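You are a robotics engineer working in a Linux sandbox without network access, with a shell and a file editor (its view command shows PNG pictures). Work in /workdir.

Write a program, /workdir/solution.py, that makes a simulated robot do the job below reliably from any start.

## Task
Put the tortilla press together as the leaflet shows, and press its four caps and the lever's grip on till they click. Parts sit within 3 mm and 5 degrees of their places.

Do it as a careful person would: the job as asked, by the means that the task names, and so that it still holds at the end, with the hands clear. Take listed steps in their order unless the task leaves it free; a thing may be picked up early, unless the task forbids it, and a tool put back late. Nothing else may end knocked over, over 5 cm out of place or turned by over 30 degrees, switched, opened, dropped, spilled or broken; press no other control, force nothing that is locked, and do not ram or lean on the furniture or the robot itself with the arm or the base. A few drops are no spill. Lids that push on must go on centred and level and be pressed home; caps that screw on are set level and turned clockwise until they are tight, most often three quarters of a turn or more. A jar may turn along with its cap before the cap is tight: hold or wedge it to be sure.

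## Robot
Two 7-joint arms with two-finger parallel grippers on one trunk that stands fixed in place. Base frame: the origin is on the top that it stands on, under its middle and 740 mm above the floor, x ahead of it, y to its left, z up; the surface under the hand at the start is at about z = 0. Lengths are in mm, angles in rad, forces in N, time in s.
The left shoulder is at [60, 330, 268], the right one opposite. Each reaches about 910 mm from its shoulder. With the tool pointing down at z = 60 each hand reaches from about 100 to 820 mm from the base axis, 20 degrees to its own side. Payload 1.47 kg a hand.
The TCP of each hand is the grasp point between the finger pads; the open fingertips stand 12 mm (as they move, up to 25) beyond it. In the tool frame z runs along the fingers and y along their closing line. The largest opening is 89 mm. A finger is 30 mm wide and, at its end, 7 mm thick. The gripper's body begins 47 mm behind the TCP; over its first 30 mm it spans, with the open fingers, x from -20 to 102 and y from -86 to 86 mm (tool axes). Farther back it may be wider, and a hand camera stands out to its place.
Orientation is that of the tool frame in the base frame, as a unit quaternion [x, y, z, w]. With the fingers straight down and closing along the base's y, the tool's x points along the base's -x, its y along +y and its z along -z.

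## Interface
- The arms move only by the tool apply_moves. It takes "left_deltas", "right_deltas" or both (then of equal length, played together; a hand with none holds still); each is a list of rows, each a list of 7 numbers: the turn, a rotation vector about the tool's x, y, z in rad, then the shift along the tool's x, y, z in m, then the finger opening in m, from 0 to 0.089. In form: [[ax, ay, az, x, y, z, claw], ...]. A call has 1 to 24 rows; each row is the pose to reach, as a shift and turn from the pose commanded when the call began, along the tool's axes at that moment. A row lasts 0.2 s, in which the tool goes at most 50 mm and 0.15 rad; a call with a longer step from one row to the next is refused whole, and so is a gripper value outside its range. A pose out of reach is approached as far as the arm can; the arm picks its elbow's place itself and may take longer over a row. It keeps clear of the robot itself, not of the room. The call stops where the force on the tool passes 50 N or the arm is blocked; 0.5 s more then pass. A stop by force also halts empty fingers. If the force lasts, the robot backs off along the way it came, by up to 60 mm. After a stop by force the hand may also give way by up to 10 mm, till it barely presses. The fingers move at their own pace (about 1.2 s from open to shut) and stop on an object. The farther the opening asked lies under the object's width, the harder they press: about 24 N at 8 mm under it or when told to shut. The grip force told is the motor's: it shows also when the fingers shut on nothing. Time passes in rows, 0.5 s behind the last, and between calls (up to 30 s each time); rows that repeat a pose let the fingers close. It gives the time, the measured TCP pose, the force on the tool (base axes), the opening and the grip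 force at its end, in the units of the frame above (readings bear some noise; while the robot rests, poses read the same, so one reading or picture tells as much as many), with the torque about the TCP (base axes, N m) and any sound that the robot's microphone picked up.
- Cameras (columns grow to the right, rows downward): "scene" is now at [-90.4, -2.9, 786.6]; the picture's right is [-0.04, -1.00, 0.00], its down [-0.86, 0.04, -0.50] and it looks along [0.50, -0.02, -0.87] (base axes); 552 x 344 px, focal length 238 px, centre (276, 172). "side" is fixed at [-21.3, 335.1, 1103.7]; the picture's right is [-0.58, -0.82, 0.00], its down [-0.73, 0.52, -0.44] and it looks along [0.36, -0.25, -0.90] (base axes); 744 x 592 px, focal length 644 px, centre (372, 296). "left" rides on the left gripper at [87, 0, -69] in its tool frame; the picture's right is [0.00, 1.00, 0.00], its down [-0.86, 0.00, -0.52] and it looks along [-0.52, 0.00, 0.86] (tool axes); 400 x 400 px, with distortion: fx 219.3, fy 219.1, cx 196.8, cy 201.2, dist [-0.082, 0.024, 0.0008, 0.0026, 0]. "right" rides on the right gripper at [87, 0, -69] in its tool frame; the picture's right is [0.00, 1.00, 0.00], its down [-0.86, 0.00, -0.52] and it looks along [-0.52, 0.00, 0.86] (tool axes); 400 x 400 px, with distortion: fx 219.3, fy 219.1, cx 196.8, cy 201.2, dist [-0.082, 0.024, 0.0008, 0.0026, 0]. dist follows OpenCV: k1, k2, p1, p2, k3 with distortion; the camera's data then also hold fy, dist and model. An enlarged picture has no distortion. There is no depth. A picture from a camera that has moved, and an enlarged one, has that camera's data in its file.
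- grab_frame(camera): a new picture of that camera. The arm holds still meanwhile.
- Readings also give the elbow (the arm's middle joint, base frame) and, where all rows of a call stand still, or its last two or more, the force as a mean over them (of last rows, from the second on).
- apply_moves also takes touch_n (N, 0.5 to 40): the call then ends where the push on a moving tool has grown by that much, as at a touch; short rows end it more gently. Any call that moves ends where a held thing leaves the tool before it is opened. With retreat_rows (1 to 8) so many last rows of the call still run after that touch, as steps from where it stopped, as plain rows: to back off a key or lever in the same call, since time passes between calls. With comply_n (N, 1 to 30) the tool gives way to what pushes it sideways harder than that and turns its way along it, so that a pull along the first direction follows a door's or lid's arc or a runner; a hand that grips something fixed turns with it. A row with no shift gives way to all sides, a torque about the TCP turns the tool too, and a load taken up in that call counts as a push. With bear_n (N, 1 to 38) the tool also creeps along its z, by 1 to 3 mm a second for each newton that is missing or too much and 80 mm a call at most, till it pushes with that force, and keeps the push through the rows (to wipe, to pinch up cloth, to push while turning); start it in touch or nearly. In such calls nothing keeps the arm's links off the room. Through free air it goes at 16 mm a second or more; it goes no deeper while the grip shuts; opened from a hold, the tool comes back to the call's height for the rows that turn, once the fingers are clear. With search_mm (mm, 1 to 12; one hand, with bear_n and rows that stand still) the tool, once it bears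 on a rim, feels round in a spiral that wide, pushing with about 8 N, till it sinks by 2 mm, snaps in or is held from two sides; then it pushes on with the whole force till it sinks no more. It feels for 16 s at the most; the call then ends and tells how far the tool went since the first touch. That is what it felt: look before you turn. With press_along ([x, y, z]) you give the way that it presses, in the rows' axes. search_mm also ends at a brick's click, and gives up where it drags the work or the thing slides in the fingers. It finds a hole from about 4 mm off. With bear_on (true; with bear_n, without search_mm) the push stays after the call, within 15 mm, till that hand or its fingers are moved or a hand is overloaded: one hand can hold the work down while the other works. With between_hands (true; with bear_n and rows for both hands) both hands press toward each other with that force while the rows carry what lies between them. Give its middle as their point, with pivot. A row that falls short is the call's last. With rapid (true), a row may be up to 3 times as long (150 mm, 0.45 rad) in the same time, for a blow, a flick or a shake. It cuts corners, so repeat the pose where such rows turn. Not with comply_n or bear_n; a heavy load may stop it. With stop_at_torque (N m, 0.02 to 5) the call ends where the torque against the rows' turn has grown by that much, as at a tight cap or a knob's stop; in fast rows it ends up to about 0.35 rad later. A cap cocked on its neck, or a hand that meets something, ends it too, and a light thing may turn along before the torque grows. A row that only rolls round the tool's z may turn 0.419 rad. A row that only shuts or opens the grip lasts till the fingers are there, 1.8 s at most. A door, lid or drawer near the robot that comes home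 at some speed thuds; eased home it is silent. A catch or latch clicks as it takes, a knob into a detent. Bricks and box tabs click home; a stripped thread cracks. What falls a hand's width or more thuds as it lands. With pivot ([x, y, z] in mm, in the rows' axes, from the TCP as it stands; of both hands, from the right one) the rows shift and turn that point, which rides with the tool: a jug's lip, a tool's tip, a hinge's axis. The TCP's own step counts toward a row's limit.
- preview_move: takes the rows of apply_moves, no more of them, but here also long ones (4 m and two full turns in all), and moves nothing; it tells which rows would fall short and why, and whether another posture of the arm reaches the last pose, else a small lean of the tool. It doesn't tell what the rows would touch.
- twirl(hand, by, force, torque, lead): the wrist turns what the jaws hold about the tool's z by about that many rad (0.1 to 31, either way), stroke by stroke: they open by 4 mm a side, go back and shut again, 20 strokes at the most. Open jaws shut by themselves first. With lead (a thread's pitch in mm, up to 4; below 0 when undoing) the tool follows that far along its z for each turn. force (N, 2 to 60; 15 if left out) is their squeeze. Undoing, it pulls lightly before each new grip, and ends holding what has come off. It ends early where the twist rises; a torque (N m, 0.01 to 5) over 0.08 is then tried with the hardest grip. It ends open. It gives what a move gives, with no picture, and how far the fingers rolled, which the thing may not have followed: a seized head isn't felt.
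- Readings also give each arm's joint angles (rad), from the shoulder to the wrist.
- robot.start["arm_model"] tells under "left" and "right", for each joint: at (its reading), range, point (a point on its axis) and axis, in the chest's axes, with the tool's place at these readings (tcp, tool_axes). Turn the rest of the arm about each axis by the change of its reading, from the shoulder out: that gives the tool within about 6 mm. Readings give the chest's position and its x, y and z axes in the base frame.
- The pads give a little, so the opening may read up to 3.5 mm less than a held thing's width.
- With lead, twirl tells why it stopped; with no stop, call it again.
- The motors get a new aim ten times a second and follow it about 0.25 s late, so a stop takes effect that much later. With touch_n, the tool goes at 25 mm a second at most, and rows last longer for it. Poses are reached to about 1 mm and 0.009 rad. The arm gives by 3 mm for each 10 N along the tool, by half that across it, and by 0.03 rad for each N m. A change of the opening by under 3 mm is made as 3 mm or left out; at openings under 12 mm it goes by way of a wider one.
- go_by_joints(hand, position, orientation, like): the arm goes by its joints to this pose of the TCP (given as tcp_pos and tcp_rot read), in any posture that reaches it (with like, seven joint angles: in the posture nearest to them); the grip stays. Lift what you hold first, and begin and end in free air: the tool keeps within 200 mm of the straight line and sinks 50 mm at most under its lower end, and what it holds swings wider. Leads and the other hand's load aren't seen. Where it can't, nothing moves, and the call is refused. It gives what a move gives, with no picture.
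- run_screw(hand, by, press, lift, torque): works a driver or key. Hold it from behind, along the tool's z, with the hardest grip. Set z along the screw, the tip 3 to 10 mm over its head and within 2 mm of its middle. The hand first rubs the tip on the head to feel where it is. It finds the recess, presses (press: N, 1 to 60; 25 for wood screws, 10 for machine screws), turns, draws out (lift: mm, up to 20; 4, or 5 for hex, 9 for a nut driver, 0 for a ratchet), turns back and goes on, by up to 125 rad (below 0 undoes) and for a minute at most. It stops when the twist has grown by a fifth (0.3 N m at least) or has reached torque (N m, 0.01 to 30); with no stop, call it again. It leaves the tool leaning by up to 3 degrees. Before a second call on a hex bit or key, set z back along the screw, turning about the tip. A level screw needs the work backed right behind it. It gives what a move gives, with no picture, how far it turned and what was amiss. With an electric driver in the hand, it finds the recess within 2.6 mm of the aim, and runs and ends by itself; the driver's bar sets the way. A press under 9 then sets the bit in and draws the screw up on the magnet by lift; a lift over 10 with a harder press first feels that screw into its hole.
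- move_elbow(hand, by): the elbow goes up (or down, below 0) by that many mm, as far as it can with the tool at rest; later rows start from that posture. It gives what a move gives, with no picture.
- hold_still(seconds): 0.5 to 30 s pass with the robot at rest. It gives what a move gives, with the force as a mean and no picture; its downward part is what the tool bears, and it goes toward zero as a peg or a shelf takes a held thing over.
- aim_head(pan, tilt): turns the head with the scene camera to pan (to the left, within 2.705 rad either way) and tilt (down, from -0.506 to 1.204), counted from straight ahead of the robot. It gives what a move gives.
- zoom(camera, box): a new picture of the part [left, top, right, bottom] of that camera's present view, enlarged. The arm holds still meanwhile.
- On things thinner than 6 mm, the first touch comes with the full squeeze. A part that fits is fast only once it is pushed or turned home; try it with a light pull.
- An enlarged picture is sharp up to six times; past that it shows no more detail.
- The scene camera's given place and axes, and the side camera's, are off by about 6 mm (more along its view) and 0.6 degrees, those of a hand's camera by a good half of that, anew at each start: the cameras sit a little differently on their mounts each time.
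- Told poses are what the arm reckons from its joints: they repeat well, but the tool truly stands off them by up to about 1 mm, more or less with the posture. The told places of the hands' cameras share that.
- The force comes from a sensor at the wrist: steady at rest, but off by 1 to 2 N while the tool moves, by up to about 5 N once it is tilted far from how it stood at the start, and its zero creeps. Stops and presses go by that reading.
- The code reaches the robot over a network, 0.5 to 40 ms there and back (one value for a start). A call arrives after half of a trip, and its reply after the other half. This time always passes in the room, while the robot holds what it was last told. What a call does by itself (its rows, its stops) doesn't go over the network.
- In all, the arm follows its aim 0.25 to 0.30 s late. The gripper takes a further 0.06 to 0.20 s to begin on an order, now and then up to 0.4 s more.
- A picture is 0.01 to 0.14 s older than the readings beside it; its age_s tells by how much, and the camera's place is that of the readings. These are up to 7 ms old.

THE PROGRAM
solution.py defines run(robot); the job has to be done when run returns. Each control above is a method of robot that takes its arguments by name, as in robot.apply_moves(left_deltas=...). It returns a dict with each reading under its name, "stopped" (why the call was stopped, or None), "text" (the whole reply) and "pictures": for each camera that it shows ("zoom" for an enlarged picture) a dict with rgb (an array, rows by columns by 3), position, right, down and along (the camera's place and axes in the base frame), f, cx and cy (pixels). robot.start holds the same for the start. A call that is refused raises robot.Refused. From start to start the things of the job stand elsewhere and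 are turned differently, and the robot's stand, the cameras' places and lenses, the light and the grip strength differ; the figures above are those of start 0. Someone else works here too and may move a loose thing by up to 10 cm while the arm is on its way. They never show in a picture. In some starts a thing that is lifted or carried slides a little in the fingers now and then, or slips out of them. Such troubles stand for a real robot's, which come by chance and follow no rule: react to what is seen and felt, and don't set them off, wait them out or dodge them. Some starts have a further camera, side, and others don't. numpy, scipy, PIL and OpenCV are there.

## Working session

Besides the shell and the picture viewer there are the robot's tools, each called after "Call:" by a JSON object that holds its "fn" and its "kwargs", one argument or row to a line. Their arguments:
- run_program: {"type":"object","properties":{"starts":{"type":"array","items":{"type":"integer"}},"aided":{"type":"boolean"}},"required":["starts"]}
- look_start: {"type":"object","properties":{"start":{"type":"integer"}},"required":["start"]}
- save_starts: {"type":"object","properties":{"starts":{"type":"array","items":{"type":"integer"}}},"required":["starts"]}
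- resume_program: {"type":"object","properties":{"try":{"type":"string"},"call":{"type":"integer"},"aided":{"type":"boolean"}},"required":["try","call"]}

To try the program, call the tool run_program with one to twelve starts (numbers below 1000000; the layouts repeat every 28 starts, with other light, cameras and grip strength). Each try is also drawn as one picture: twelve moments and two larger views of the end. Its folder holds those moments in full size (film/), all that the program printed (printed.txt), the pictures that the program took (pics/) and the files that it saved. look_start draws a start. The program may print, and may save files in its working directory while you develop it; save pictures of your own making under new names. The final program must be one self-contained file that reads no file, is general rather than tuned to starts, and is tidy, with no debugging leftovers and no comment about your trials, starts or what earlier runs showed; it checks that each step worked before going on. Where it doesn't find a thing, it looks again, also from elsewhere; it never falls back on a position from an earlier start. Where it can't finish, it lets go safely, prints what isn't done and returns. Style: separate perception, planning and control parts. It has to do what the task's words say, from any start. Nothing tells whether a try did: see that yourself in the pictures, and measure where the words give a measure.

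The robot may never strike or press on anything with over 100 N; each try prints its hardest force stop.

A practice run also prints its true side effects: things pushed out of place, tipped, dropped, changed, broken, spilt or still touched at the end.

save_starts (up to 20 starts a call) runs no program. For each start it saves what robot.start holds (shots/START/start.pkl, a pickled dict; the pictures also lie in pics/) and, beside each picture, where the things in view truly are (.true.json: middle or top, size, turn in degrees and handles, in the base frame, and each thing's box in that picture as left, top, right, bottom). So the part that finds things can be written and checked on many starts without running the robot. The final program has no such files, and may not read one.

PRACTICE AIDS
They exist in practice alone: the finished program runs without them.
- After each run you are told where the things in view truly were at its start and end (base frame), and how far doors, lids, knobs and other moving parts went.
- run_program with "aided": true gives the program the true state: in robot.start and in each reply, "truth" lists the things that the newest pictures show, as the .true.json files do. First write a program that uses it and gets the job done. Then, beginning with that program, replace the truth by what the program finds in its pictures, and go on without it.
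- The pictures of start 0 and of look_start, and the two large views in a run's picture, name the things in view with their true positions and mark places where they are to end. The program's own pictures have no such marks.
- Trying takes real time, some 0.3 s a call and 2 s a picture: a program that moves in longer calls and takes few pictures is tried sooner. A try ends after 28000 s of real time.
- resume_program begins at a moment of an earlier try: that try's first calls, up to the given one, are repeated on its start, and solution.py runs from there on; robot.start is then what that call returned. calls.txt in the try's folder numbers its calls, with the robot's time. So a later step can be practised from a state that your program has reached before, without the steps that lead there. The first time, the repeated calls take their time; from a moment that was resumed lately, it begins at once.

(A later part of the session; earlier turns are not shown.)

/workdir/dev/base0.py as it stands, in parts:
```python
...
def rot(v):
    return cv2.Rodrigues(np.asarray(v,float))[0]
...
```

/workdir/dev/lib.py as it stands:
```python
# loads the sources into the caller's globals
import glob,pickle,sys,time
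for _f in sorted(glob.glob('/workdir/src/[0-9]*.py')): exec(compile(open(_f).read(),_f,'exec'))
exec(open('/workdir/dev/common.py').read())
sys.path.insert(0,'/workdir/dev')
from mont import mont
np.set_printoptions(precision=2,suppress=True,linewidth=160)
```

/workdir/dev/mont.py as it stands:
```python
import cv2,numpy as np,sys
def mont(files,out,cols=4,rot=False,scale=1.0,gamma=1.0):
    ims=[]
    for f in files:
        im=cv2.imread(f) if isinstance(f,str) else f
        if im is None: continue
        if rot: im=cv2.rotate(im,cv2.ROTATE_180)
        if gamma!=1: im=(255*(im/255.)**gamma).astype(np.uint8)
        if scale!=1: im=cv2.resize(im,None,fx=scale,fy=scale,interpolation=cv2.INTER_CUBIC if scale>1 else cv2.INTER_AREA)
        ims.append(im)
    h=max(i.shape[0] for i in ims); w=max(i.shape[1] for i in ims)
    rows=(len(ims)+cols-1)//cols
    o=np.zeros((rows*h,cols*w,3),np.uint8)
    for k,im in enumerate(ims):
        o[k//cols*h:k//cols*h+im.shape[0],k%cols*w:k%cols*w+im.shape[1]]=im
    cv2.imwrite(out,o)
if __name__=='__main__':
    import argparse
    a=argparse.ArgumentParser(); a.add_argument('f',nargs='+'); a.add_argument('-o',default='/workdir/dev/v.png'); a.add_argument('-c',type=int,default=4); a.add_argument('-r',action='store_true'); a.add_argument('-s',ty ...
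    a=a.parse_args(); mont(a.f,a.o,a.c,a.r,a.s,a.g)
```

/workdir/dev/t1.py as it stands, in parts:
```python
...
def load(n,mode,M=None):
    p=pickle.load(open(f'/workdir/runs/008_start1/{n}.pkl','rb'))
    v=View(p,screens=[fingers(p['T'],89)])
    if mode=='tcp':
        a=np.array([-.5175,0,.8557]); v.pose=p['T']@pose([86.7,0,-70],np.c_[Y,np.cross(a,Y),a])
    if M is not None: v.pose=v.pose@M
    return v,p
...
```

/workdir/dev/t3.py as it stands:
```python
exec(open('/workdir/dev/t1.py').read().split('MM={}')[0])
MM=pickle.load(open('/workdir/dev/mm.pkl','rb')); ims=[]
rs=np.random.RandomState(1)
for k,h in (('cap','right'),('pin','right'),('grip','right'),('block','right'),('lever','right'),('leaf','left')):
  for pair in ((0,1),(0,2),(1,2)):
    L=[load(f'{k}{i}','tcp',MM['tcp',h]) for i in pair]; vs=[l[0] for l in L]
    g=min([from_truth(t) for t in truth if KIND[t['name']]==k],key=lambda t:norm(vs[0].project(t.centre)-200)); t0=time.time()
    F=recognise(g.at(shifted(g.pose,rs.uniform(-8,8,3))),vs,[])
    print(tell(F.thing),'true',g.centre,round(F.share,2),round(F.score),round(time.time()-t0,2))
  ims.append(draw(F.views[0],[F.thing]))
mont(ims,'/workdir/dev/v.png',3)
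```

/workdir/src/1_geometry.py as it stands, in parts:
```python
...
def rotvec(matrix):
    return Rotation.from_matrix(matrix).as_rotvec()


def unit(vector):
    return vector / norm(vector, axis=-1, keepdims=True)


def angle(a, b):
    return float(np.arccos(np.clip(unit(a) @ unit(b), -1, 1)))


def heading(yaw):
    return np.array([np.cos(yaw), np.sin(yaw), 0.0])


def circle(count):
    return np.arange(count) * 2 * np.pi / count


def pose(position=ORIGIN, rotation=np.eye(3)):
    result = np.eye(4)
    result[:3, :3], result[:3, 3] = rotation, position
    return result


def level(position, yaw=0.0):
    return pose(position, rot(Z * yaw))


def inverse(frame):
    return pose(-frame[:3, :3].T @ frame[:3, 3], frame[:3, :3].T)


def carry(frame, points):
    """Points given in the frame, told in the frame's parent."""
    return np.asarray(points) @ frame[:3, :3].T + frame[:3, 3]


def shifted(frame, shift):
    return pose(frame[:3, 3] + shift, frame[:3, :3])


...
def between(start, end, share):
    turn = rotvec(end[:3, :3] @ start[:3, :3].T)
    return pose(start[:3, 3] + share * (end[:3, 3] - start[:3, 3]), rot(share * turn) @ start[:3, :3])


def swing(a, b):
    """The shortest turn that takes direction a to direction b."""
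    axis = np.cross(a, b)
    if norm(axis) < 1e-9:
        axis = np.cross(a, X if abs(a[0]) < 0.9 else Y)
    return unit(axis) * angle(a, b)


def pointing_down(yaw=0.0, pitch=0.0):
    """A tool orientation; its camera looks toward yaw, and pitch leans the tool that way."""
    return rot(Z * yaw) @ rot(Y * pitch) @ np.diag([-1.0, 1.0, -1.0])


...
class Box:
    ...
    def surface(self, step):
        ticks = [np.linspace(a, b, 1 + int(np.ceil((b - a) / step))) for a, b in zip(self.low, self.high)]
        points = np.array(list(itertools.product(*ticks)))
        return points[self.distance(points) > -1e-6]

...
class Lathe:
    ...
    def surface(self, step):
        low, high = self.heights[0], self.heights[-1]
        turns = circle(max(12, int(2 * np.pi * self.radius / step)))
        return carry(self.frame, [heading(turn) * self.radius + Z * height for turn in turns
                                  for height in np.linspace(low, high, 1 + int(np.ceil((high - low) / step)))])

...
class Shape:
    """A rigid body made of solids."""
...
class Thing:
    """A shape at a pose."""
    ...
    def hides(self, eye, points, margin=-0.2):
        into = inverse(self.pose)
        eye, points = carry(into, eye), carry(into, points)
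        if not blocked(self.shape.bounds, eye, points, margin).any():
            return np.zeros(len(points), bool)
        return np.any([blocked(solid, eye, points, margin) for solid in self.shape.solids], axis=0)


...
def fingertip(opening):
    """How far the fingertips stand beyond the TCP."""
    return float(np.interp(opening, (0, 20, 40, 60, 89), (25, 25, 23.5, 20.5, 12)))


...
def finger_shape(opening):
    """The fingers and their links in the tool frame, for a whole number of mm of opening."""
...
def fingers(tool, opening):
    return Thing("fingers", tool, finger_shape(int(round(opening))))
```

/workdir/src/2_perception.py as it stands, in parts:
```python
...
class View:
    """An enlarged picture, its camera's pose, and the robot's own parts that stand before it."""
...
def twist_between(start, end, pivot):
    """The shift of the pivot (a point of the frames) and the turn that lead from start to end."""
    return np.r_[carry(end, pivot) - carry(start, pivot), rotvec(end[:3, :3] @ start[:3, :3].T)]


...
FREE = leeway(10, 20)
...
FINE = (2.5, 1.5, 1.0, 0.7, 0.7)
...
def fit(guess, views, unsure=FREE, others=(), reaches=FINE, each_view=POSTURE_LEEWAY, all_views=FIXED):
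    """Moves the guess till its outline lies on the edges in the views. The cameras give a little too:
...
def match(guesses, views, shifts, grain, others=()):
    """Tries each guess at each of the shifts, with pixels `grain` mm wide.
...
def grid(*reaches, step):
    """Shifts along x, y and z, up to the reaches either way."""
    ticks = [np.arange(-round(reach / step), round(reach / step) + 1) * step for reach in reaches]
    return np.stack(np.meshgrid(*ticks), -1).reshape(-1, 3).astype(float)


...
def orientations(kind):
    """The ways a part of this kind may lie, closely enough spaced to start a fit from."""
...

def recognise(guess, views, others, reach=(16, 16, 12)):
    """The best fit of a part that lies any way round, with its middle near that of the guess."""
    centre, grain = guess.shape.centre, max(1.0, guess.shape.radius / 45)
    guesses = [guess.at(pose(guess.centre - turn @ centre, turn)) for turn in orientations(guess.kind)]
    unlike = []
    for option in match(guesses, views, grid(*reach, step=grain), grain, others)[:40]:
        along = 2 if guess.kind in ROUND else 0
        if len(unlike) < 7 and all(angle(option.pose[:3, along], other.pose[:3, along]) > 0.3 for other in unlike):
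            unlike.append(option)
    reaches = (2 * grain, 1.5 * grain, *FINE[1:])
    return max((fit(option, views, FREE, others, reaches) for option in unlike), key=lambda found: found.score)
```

View /workdir/dev/v.png

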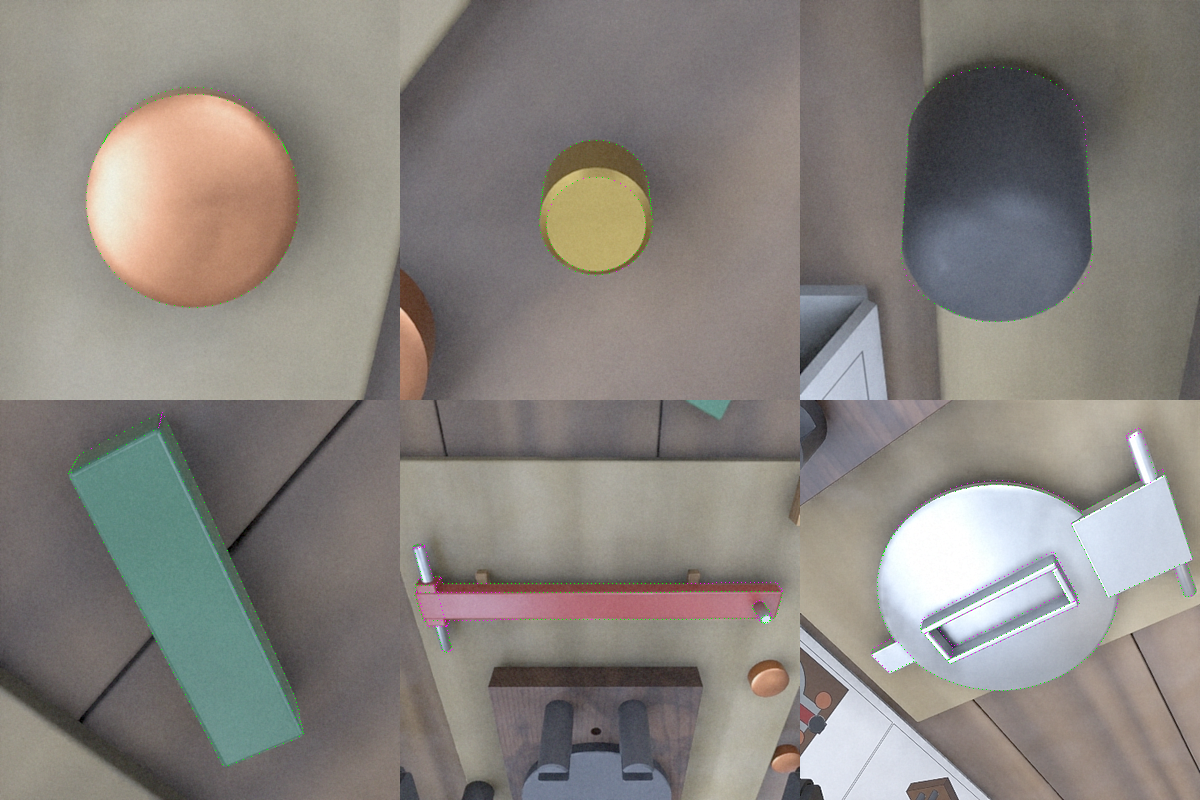

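```bash
cd /workdir && python3 - <<'E'
s=open('/workdir/src/2_perception.py').read()
i=s.index('def recognise')
s=s[:i]+'''def track(guess, views, unsure, others, shifts, **cameras):
    """The best fit of a thing that is turned about as guessed, but may be off by any of the shifts."""
    starts = [guess, *match([guess], views, shifts, 0.8, others)]
    return max((fit(start, views, unsure, others, **cameras) for start in starts), key=lambda found: found.score)


def recognise(guess, views, others, reach=(16, 16, 12)):
    """The best fit of a part that lies any way round, with its middle near that of the guess."""
    centre, grain = guess.shape.centre, max(1.0, guess.shape.radius / 45)
    guesses = [guess.at(pose(guess.centre - turn @ centre, turn)) for turn in orientations(guess.kind)]
    unlike, along = [], 2 if guess.kind in ROUND else 0
    for option in match(guesses, views, grid(*reach, step=grain), grain, others)[:40]:
        if len(unlike) < 7 and all(angle(option.pose[:3, along], other.pose[:3, along]) > 0.3 for other in unlike):
            unlike.append(option)
    reaches = (*np.geomspace(2 * grain, 1.5, 2 + int(grain)), *FINE[2:])
    best = max((fit(option, views, FREE, others, reaches) for option in unlike), key=lambda found: found.score)
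    return track(best.thing, views, FREE, others, grid(5, 5, 3, step=0.8))
'''
open('/workdir/src/2_perception.py','w').write(s)
E
python3 dev/t3.py | tail -6; python3 -c "
import pickle;d=pickle.load(open('/workdir/shots/0/start.pkl','rb'));print(d['arm_model']['left']['range'],d['arm_model']['right']['range']); print(d['text'][:600])"; cat dev/dry.py | head -50
```

```text
lever c[ 368.9 -120.    35.5] yaw -0.2 tilt 0.4@161 true [ 369. -120.   36.] 0.48 200 0.87
lever c[ 368.6 -120.5   34.8] yaw -0.2 tilt 0.7@-171 true [ 369. -120.   36.] 0.53 278 0.87
lever c[ 368.5 -119.8   35.2] yaw -0.2 tilt 0.4@176 true [ 369. -120.   36.] 0.62 442 0.85
leaf c[381.8 319.9  30.2] yaw -0.2 tilt 1.1@-75 true [383. 318.  31.] 0.57 597 1.25
leaf c[381.8 319.   30.2] yaw -0.1 tilt 1.5@-69 true [383. 318.  31.] 0.61 703 1.17
leaf c[381.4 319.7  30.3] yaw -0.2 tilt 0.4@-62 true [383. 318.  31.] 0.51 373 1.17
[[-3.05433, 3.05433], [-2.02458, 2.05949], [-3.05433, 3.05433], [-0.05236, 3.15905], [-3.05433, 3.05433], [-1.65806, 3.10669], [-3.05433, 3.05433]] [[-3.05433, 3.05433], [-2.02458, 2.05949], [-3.05433, 3.05433], [-0.05236, 3.15905], [-3.05433, 3.05433], [-1.65806, 3.10669], [-3.05433, 3.05433]]
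t: 0.0
left_tcp_pos: [366.1, 138.8, 318.1]
left_tcp_rot: [-0.001, 1.0, 0.0, 0.0]
left_force: [0.0, 0.0, 0.0]
left_ft_torque: [0.0, 0.0, 0.0]
left_grip_width: 89.0
left_grasp_force: 0.0
left_joint angles: [1.07, -0.445, -0.412, 2.171, -0.176, 1.384, -2.412]
left_elbow: [39.0, 413.1, 553.0]
right_tcp_pos: [406.3, -221.3, 320.4]
right_tcp_rot: [0.0, 1.0, 0.0, 0.0]
right_force: [0.0, 0.0, 0.0]
right_ft_torque: [0.0, 0.0, 0.0]
right_grip_width: 89.0
right_grasp_force: 0.0
right_joint angles: [1.358, -0.625, -0.784, 2.142, -0.429, 1.482, -2.423]
right_elbow: [66.9, -476.1, 526.7]
chest position: [0.
import sys,pickle,numpy as np
exec(open('solution.py').read())
exec(open('dev/armfit.py').read().split('def overlay')[0].replace("exec(open('dev/kin.py').read())",''))
import types
class Fake:
    class Refused(Exception): pass
    def __init__(s,n): s.start=pickle.load(open(f'shots/{n}/start.pkl','rb')); s.r=dict(s.start); s.r['pictures']=dict(s.start['pictures'],zoom=s.start['pictures']['left'])
    def go_by_joints(s,hand,position,orientation,like):
        K=Kin(s.start,hand); q0=np.array(s.r[hand+'_joint angles']); K2=types.SimpleNamespace(fk=lambda q:(0,0,K.pt,K.ax)); lo=1e9;zt=1e9;xm=0
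        for t in np.linspace(0,1,15):
            q=q0+(np.array(like)-q0)*t; sp=spheres(K2,q); lo=min(lo,min(c[1]-r for c,r,l in sp)); zt=min(zt,K.fk(q)[0][2,3]); xm=max(xm,max(c[0]+r for c,r,l in sp))
        print('   ymin %.0f zmin %.0f xmax %.0f'%(lo,zt,xm),np.round(position))
        s.r=dict(s.r); s.r[hand+'_tcp_pos']=position; s.r[hand+'_tcp_rot']=orientation; s.r[hand+'_joint angles']=like; return s.r
    def __getattr__(s,k): return lambda **kw: s.r
Arm.show=lambda *a:None
save=lambda *a,**k:None
run(Fake(1))
```

```bash
cd /workdir && cat > src/3_planning.py <<'E'
# ======================================================================================
# Planning: postures, clearance, viewpoints, grasps and routes
# ======================================================================================

SIDES = ("left", "right")
WIDE_OPEN = 89.0
CAMERA_PLACE = np.array([87.0, 0.0, -70.0])
WALL_RIGHT, WALL_AHEAD = 620.0, 345.0       # from the board's middle to the window sills
MAST = Thing("mast", np.eye(4), Shape(rod(50, 0, 135), Box((-100, 75), (-25, 25), (50, 135)),
                                      Box((-110, 25), (-25, 25), (135, 700)), Box((-160, 0), (-80, 80), (700, 870))))

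# The right arm, stretched upward, from its shoulder: joints below the link, its two ends, its radius.
LINKS = [(0, (0, 0, -240), (0, 0, -110), 58), (1, (0, 0, -110), (0, 0, 0), 50), (1, (0, 0, 0), (0, 30, 0), 52),
         (2, (0, 30, 0), (0, 85, 0), 50), (2, (0, 85, 0), (0, 70, 110), 42), (2, (0, 60, 115), (0, 0, 135), 46),
         (2, (0, 0, 135), (0, 0, 200), 46), (3, (0, 0, 200), (52, 0, 293), 46), (3, (52, 10, 293), (52, -30, 293), 46),
         (4, (52, -30, 293), (52, -85, 293), 46), (4, (52, -85, 293), (-10, -60, 390), 40),
         (4, (-10, -60, 390), (-25, 0, 420), 42), (4, (-25, 0, 420), (-25, 0, 480), 42),
         (5, (-25, 0, 480), (-25, 60, 560), 38), (5, (-25, 60, 560), (-25, 65, 635), 36),
         (6, (-25, 40, 635), (-25, -10, 635), 42), (6, (-25, 0, 635), (-101, 0, 635), 44),
         (6, (-101, 0, 625), (-101, 0, 700), 44)]

# Where the pads bear on a part: its width, the place along its x, and the range along its z.
PADS = {"pin": (16.0, 0, 13, 26), "cap": (31.0, 0, 0, 12.4), "grip": (32.0, 0, 8, 32),
        "block": (21.6, 0, -10, 10), "leaf": (31.6, -13, 6, 18), "lever": (21.6, -113, 1, 13)}


class Kinematics:
    """One arm's joints, worked out from the model that the robot tells."""

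    def __init__(self, start, side):
        model = start["arm_model"][side]
        chest = pose(start["chest position"], rot(rotvec(np.transpose(start["chest axes"]))))
        self.ranges = np.array(model["range"])
        self.points, self.axes = carry(chest, model["point"]), unit(np.array(model["axis"]) @ chest[:3, :3].T)
        self.tip = chest @ pose(model["tcp"], rot(rotvec(np.transpose(model["tool_axes"]))))
        self.tip, self.points, self.axes = self.forward(-np.array(model["at"]))
        self.sense = np.sign(self.axes[0, 2])
        balls = [(link, self.points[0] + place * [1, self.sense, 1], radius)
                 for link, a, b, radius in LINKS for place in np.linspace(a, b, 4)]
        self.links, self.centres, self.radii = (np.array(column) for column in zip(*balls))

    def frames(self, joints):
        frames = [np.eye(4)]
        for point, axis, joint in zip(self.points, self.axes, joints):
            turn = rot(axis * joint)
            frames.append(frames[-1] @ pose(point - turn @ point, turn))
        return np.array(frames)

    def forward(self, joints):
        """The tool's pose, a point on each joint's axis, and the axes."""
        frames = self.frames(joints)
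        turn = functools.partial(np.einsum, "nij,nj->ni", frames[:7, :3, :3])
        return frames[7] @ self.tip, turn(self.points) + frames[:7, :3, 3], turn(self.axes)

    def balls(self, joints):
        frames = self.frames(joints)[self.links]
        return np.einsum("nij,nj->ni", frames[:, :3, :3], self.centres) + frames[:, :3, 3]

    def solve(self, tool):
        """Joints that reach the pose with the elbow upright and well off their limits, or None."""
        toward = tool[:3, 3] - 250 * tool[:3, 2] - self.points[0]
        joints = np.array([self.sense * np.arctan2(toward[1], toward[0]), 0, 0, 2.1, 0, 1, 0])
        joints[6] = self.sense * rotvec(self.forward(joints)[0][:3, :3].T @ tool[:3, :3])[2]
        for _ in range(40):
            now, points, axes = self.forward(joints)
            error = twist_between(now, tool, ORIGIN) / [300, 300, 300, 1, 1, 1]
            if norm(error) < 1e-3:
                joints[6] = (joints[6] + np.pi) % (2 * np.pi) - np.pi
                room = np.minimum(joints - self.ranges[:, 0], self.ranges[:, 1] - joints)
                return joints if (room > [0.3, 0.1, 0, 0.08, 0.9, 0.1, 0.4]).all() and joints[3] > 0.6 else None
            slope = np.r_[np.cross(axes, now[:3, 3] - points).T / 300, axes.T] * [1, 1, 0, 1, 1, 1, 1]
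            step = slope.T @ np.linalg.solve(slope @ slope.T + 1e-3 * np.eye(6), error)
            joints = joints + step * min(1, 0.4 / np.abs(step).max())
        return None


def awkwardness(joints):
    """A cost for a stretched or folded arm, and for a wrist that is twisted or nearly straight."""
    excess = [1.3 - joints[3], joints[3] - 2.8, abs(joints[4]) - 1.0, 0.5 - joints[5], abs(joints[6]) - 2.0]
    return 3 * float(np.square(np.maximum(excess, 0)).sum())


def crowding(gaps, least, ample):
    """A cost that is nothing from the ample gap on, and endless under the least."""
    gaps = np.atleast_1d(gaps)
    return np.inf if gaps.min() < least else float((np.maximum((ample - gaps) / (ample - least), 0) ** 2).sum())


def gap_between(a, b):
    gap = b.distance(a.surface).min()
    return min(gap, a.distance(b.surface).min()) if gap < 25 else gap


class Bench:
    """What is known of the things on the bench."""

    def __init__(self):
        self.base = self.board = None
        self.fixed, self.loose = [], []
        self.fitted = {}        # by step: the part, with its pose on the base

    def on_base(self, part):
        return part.at(self.base.pose @ part.pose)

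    def press(self):
        return [self.base] + [self.on_base(part) for part in self.fitted.values()] if self.base else []

    def things(self, without=None):
        things = self.press() + self.fixed + self.loose + [self.board]
        return [thing for thing in things if thing and thing is not without]

    def walls(self):
        """Planes, as a normal toward the robot and an offset."""
        if not self.board:
            return np.array([[0, 0, -1, -2000.0]])
        x, y, _ = self.board.pose[:3, 3]
        return np.array([[0, 1, 0, y - WALL_RIGHT], [-1, 0, 0, -x - WALL_AHEAD]])


class Clearance:
    """Rates poses of one arm by how near they come to the bench, the things on it and the robot itself."""

    def __init__(self, bench, arm, other, without=None):
        self.model, self.things, self.walls = arm.model, bench.things(without), bench.walls()
        self.robot = [MAST, Thing("hand", other.tool), fingers(other.tool, other.opening)]
        self.centres, self.radii = other.model.balls(other.joints), other.model.radii

    def gaps(self, mover, balls):
        """The mover's gaps to the bench top and the things, and those to the walls and the robot."""
        points, low = mover.surface, self.model.links <= 2
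        centres, radii = np.r_[self.centres, balls[low]], np.r_[self.radii, self.model.radii[low]]
        near = [points[:, 2].min()] + [gap_between(mover, thing) for thing in self.things]
        far = [(points @ self.walls[:, :3].T - self.walls[:, 3]).min(), (mover.distance(centres, 100) - radii).min()]
        return np.array(near), np.array(far + [gap_between(mover, thing) for thing in self.robot])

    def of_links(self, balls):
        moving = self.model.links > 2
        balls, radii = balls[moving], self.model.radii[moving]
        gaps = [(thing.distance(balls, 100) - radii).min() for thing in self.things + self.robot]
        gaps += [(balls[:, 2] - radii).min(), ((balls @ self.walls[:, :3].T - self.walls[:, 3]).min(1) - radii).min()]
        apart = (norm(balls[:, None] - self.centres, axis=2) - radii[:, None] - self.radii).min()
        return crowding(gaps, 8, 35) + crowding(apart, 20, 60)

    def of_hand(self, tool, balls, opening, spare=0.0, held=None):
        movers = [(Thing("hand", tool), 5, 20), (fingers(tool, opening), 1, 4)]
        cost = 0.0
        for mover, least, ample in movers + ([(held.at(tool @ held.pose), 1, 4)] if held else []):
            near, far = self.gaps(mover, balls)
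            cost += crowding(near - spare, least, ample) + crowding(far, 10, 35)
            if cost == np.inf:
                break
        return cost

    def of_posture(self, tool, opening, spare=0.0, held=None):
        """The cost of standing at the tool's pose."""
        joints = self.model.solve(tool)
        if joints is None:
            return np.inf
        balls = self.model.balls(joints)
        cost = awkwardness(joints) + self.of_links(balls)
        return cost + self.of_hand(tool, balls, opening, spare, held) if cost < np.inf else cost

    def of_approach(self, tool, opening, outward):
        """The cost of working at the tool's pose, coming and going along the outward direction."""
        cost = 0.0
        for distance in (0, 20, 55):
            cost = max(cost, self.of_posture(shifted(tool, distance * outward), opening))
            if cost == np.inf:
                break
        return cost

    def allows_sweep(self, start, end, opening, spare, held):
        """Whether the arm may go straight from one set of joints to the other."""
        for joints in np.linspace(start, end, 2 + int(np.abs(end - start) @ [14, 14, 8, 10, 6, 6, 4])):
            balls = self.model.balls(joints)
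            if self.of_links(balls) + self.of_hand(self.model.forward(joints)[0], balls, opening, spare, held) == np.inf:
                return False
        return True


def raised(tool, height):
    return shifted(tool, Z * max(0.0, height - tool[2, 3]))


def plan_route(clearance, arm, goal, held=None):
    """Where to rise to, and the pose over the goal (with its joints) to swing to from there; or None."""
    for spare, height in itertools.product((12, 4), (0, 90, 120, 150, 180, 220, 270, 340)):
        start, end = raised(arm.tool, height), raised(goal, height)
        first = arm.joints if height <= arm.tool[2, 3] else arm.model.solve(start)
        last = arm.model.solve(end)
        if first is None or last is None or not clearance.allows_sweep(first, last, arm.opening, spare, held):
            continue
        if all(clearance.of_posture(between(low, high, share), arm.opening) < np.inf
               for low, high in ((arm.tool, start), (goal, end)) if high[2, 3] > low[2, 3] + 20
               for share in (0.3, 0.65)):
            return start, end, last
    return None


def park_pose(side):
    """High over the arm's own side, out of the head's view and the other arm's way."""
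    sign = 1 if side == "left" else -1
    return pose([300, 330 * sign, 520], pointing_down(-sign * np.pi / 2))


Viewpoint = collections.namedtuple("Viewpoint", "cost tool ray")


def plan_viewpoints(clearance, thing, distance, elevations=(66, 48)):
    """Tool poses from which the hand's camera sees the thing, the best first."""
    options = []
    for azimuth, elevation, farther in itertools.product(circle(12), rad(elevations), (0, 80)):
        ray = heading(azimuth) * np.cos(elevation) - Z * np.sin(elevation)
        eye, turn = thing.centre - (distance + farther) * ray, pointing_down(azimuth, elevation - rad(69))
        tool = pose(eye - turn @ CAMERA_PLACE, turn)
        cost = clearance.of_posture(tool, WIDE_OPEN, 12)
        if cost < np.inf:
            points = thing.surface[::5]
            hidden = np.any([other.hides(eye, points, -1) for other in clearance.things + [MAST]], axis=0).mean()
            options.append(Viewpoint(cost + 12 * hidden + farther / 60 + abs(elevation - rad(64)), tool, ray))
    return sorted(options, key=lambda option: option.cost)


def next_viewpoint(options, rays, tool, wanted=None):
    """The best viewpoint that differs from the rays taken so far, lies near the tool, and looks as wanted."""
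    def cost(option):
        alike = sum(8 * max(0.0, 0.6 - angle(option.ray, ray)) for ray in rays)
        unwanted = 0 if wanted is None else 6 * angle(option.ray, wanted)
        return option.cost + alike + unwanted + 0.3 * norm(rotvec(option.tool[:3, :3] @ tool[:3, :3].T))
    return min(options, key=cost)


class Grasps:
    """The ways to hold one kind of part: tool poses in the part's frame, closing along its y."""

    def __init__(self, kind):
        self.width, place, low, high = PADS[kind]
        line = np.array([place, 0, 0]) + np.arange(low, high, 0.5)[:, None] * Z
        tip, rows = fingertip(self.width), []
        turns = itertools.product((0,), range(-75, 76, 15)) if kind in ROUND else ((0, 0), (180, 0))
        for family, ((yaw, pitch), aside) in enumerate(itertools.product(turns, range(-12, 13, 3))):
            turn = pointing_down(rad(yaw), rad(pitch))
            for depth in np.arange(-6, 14, 1.0):
                tool = pose(line.mean(0) + turn @ [aside, 0, depth - tip], turn)
                x, _, z = carry(inverse(tool), line).T
                borne = 0.5 * ((np.abs(x) < 13.5) & (z < tip - 1.5)).sum()
                if 4.5 <= borne <= 18:
                    rows.append((tool, family, 0.4 * max(0, 9 - borne) - 0.03 * borne + abs(aside) / 5))
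        self.tools, self.families, self.costs = (np.array(column) for column in zip(*rows))
        solids = [*SHAPES["hand"].solids, *finger_shape(int(self.width)).solids]
        corners = np.array([corner for solid in solids for corner in itertools.product(*zip(solid.low, solid.high))])
        self.corners = np.array([carry(tool, corners) for tool in self.tools])

    def rate(self, frame, floor):
        """Each grasp's cost for leaning when the part has this pose; endless if the hand dips under the floor."""
        lowest = (self.corners @ frame[2, :3]).min(1) + frame[2, 3]
        lean = np.arccos(np.clip(-self.tools[:, :3, 2] @ frame[2, :3], -1, 1))
        return np.where((lowest > floor + 1.8) & (lean < rad(68)), lean + 3 * lean ** 2, np.inf)


grasps_of = functools.lru_cache(maxsize=None)(Grasps)


def same_looking(part):
    """The poses at which the part would lie just as it does."""
    if part.kind in ROUND:
        lean = np.arctan2(part.axis[1], part.axis[0]) if abs(part.axis[2]) < 0.995 else 0.0
        frame = pose(part.pose[:3, 3], rot(swing(Z, part.axis)) @ rot(Z * lean))
        return [frame @ level(ORIGIN, turn) for turn in circle(16)]
    return [part.pose @ pose(ORIGIN, rot(X * turn)) for turn in circle(4 if part.kind == "block" else 1)]


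# Poses that the part may be left at, all alike but for place and yaw, and the height the hand must stay over.
Goal = collections.namedtuple("Goal", "poses floor")
Transfer = collections.namedtuple("Transfer", "cost side pick place opening part")


def plan_transfer(clearances, part, goals, barred=(), most_lean=np.inf):
    """The best way to take the part to one of the goals with one of the arms, or None."""
    grasps, options = grasps_of(part.kind), []
    for (number, goal), frame in itertools.product(enumerate(goals), same_looking(part)):
        at_goal = grasps.rate(goal.poses[0], goal.floor)
        costs = grasps.costs + grasps.rate(frame, part.surface[:, 2].min()) + 1.5 * at_goal
        order = np.argsort(costs)
        order = order[np.isfinite(costs[order]) & (at_goal[order] < most_lean + 3 * most_lean ** 2)]
        for index in order[np.unique(grasps.families[order], return_index=True)[1]]:
            options.append((costs[index], index, number, frame))

    @functools.lru_cache(maxsize=None)
    def best_place(side, index, number):
        tools = [frame @ grasps.tools[index] for frame in goals[number].poses]
        return min(((clearances[side].of_approach(tool, grasps.width + 6, unit(Z - tool[:3, 2])), tool)
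                    for tool in tools if not is_barred(barred, side, tool)),
                   key=lambda option: option[0], default=(np.inf, None))

    best = None
    for cost, index, number, frame in sorted(options, key=lambda option: option[0])[:400]:
        if best and cost > best.cost - 1.5:
            break
        pick = frame @ grasps.tools[index]
        for (side, clearance), (spare, extra) in itertools.product(clearances.items(), ((16, 0), (7, 1))):
            total = cost + extra
            if (best and total >= best.cost) or is_barred(barred, side, pick):
                continue
            total += clearance.of_approach(pick, grasps.width + spare, -pick[:3, 2])
            if total < (best.cost if best else np.inf):
                place_cost, place = best_place(side, index, number)
                if total + place_cost < (best.cost if best else np.inf):
                    best = Transfer(total + place_cost, side, pick, place, grasps.width + spare, part.at(frame))
    return best


def is_barred(barred, side, tool):
    """Whether the arm has failed at a pose like this one before."""
    return any(side == other and norm(twist_between(failed, tool, ORIGIN) / [20, 20, 20, 0.3, 0.3, 0.3]) < 1
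               for other, failed in barred)


def free_spots(bench, part, count=3):
    """Flat places near the part, with nothing about them, to put it down on."""
    board = bench.board
    points = carry(board.pose, grid(210, 270, 0, step=30))
    inside = -Box((-160, 160), (-300, 300), (-500, 500)).distance(carry(inverse(board.pose), points))
    points[:, 2] = np.where(inside > 0, BOARD_TOP, 0)
    others = [thing for thing in bench.things(part) + [MAST] if thing is not board]
    room = np.min([thing.distance(points + 5 * Z, 100) for thing in others], axis=0) - part.shape.radius
    usable = (np.abs(inside) > part.shape.radius + 8) & (room > 12) & (points[:, 0] > 150) & (points[:, 0] < 480)
    costs = norm(points - part.centre, axis=1) / 10 - np.minimum(room, 70)
    return points[usable][np.argsort(costs[usable])][:count]


def resting_goal(part, turn, spots):
    """The part turned this way, standing on any of the spots at any yaw."""
    offset = turn @ part.shape.centre * [1, 1, 0] + Z * (part.shape.surface @ turn[2]).min()
    spots = [spot for spot in spots if spot[2] == spots[0][2]]
    return Goal([level(spot, yaw) @ pose(-offset, turn) for spot in spots for yaw in circle(8)], spots[0][2])
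E
cat > src/4_control.py <<'E'
# ======================================================================================
# Control: the robot's calls
# ======================================================================================

CAMERA_LEAN = rad(31.16)
HAND_FOCAL, HAND_MIDDLE, HAND_PIXELS, HAND_BARREL = 219.3, np.array([196.8, 201.2]), 400, -0.075


class Setback(Exception):
    """Something did not go as planned; the step may be tried again."""


class Link:
    """Calls the robot and keeps its latest readings."""

    def __init__(self, robot):
        self.robot, self.readings, self.clicks = robot, dict(robot.start), 0

    def __call__(self, control, **arguments):
        try:
            reply = getattr(self.robot, control)(**arguments)
        except self.robot.Refused as refusal:
            raise Setback(f"{control} was refused: {refusal}") from refusal
        self.readings.update(reply)
        self.clicks += "click" in str(reply.get("sound", ""))
        return reply


class Arm:
    """One arm with its gripper and camera."""

    def __init__(self, link, side):
        self.link, self.side, self.model = link, side, Kinematics(link.readings, side)
        self.claw, self.calibrated = WIDE_OPEN, False
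        self.mount = pose(CAMERA_PLACE, rot(-Y * CAMERA_LEAN) @ rot(Z * np.pi / 2))

    def reading(self, name):
        return np.array(self.link.readings[f"{self.side}_{name}"], float)

    @property
    def tool(self):
        return pose(self.reading("tcp_pos"), Rotation.from_quat(self.reading("tcp_rot")).as_matrix())

    @property
    def joints(self):
        return self.reading("joint angles")

    @property
    def opening(self):
        return float(np.clip(self.reading("grip_width"), 0, WIDE_OPEN))

    def rows(self, target, step, rests=0):
        change = inverse(self.tool) @ target
        turn, shift = rotvec(change[:3, :3]), change[:3, 3]
        count = int(np.clip(np.ceil(max(norm(shift) / step, norm(turn) / 0.12)), 1, 24 - rests))
        shares = np.minimum(np.arange(1, count + rests + 1) / count, 1)
        return {f"{self.side}_deltas": [[*map(float, np.r_[share * turn, share * shift / 1000]), self.claw / 1000]
                                        for share in shares]}

    def reaches(self, target):
        """Whether the arm can go straight to the target from here."""
        return "fall short" not in self.link("preview_move", **self.rows(target, 30))["text"]

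    def move(self, target, step=30, rests=0, **options):
        """Goes straight to the target, by at most `step` mm a row; tells why it was stopped, if it was."""
        return self.link("apply_moves", **self.rows(target, step, rests), **options).get("stopped")

    def glide(self, target, step=30):
        """Goes straight through free air."""
        stopped = self.move(target, step)
        if stopped or norm(self.tool[:3, 3] - target[:3, 3]) > 6:
            raise Setback(f"the {self.side} arm did not get through ({stopped or 'out of reach'})")

    def settle(self, target):
        """Corrects the pose till it is within a third of a millimetre of the target."""
        for _ in range(3):
            if self.move(target, 10, rests=1):
                raise Setback(f"the {self.side} hand met something")
            if norm(twist_between(self.tool, target, ORIGIN) / [0.35, 0.35, 0.5, 0.004, 0.004, 0.004]) < 1:
                break

    def sweep(self, target, joints):
        quaternion = Rotation.from_matrix(target[:3, :3]).as_quat()
        reply = self.link("go_by_joints", hand=self.side, position=target[:3, 3].tolist(),
                          orientation=quaternion.tolist(), like=joints.tolist())
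        if reply.get("stopped"):
            raise Setback(f"the {self.side} arm was stopped on its way ({reply['stopped']})")

    def grip(self, opening):
        self.claw = float(np.clip(opening, 0, WIDE_OPEN))
        self.move(self.tool)

    def look(self, points):
        """An enlarged picture of the points from where the hand is."""
        self.link("hold_still", seconds=0.5)
        tool = self.tool
        own = carry(inverse(tool @ self.mount), points)
        flat = own[:, :2] / np.maximum(own[:, 2:], 20)
        pixels = HAND_MIDDLE + HAND_FOCAL * flat * (1 + HAND_BARREL * np.minimum((flat ** 2).sum(1, keepdims=True), 1))
        low, high = np.clip([pixels.min(0), pixels.max(0)], 0, HAND_PIXELS)
        half = int(np.clip((high - low).max() / 2, 34, HAND_PIXELS / 2 - 1))
        middle = np.clip((low + high) / 2, half, HAND_PIXELS - half).astype(int)
        reply = self.link("zoom", camera=self.side, box=np.r_[middle - half, middle + half].tolist())
        return View(reply["pictures"]["zoom"], tool @ self.mount, [fingers(tool, self.opening)])
E
python3 - <<'E'
exec(open('/workdir/dev/lib.py').read())
d=pickle.load(open('/workdir/shots/0/start.pkl','rb'))
class R: start=d
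L=Link(R); a=Arm(L,'left'); print(a.mount)
print(a.model.forward(a.joints)[0]-a.tool)
t0=time.time(); print(a.model.solve(park_pose('left')),time.time()-t0)
for k in PADS:
    t0=time.time(); g=grasps_of(k); print(k,len(g.tools),time.time()-t0)
E
```

```text
[[  0.    -0.86  -0.52  87.  ]
 [  1.     0.     0.     0.  ]
 [  0.    -0.52   0.86 -70.  ]
 [  0.     0.     0.     1.  ]]
[[ 0.   -0.    0.    0.76]
 [-0.   -0.   -0.    0.12]
 [-0.   -0.    0.    0.38]
 [ 0.    0.    0.    0.  ]]
[ 0.   -0.55  0.    1.66 -0.    2.03  1.57] 0.001705169677734375
pin 1324 0.049745798110961914
cap 1308 0.05018496513366699
grip 1106 0.04934835433959961
block 252 0.009504079818725586
leaf 252 0.008722305297851562
lever 252 0.008936405181884766
```

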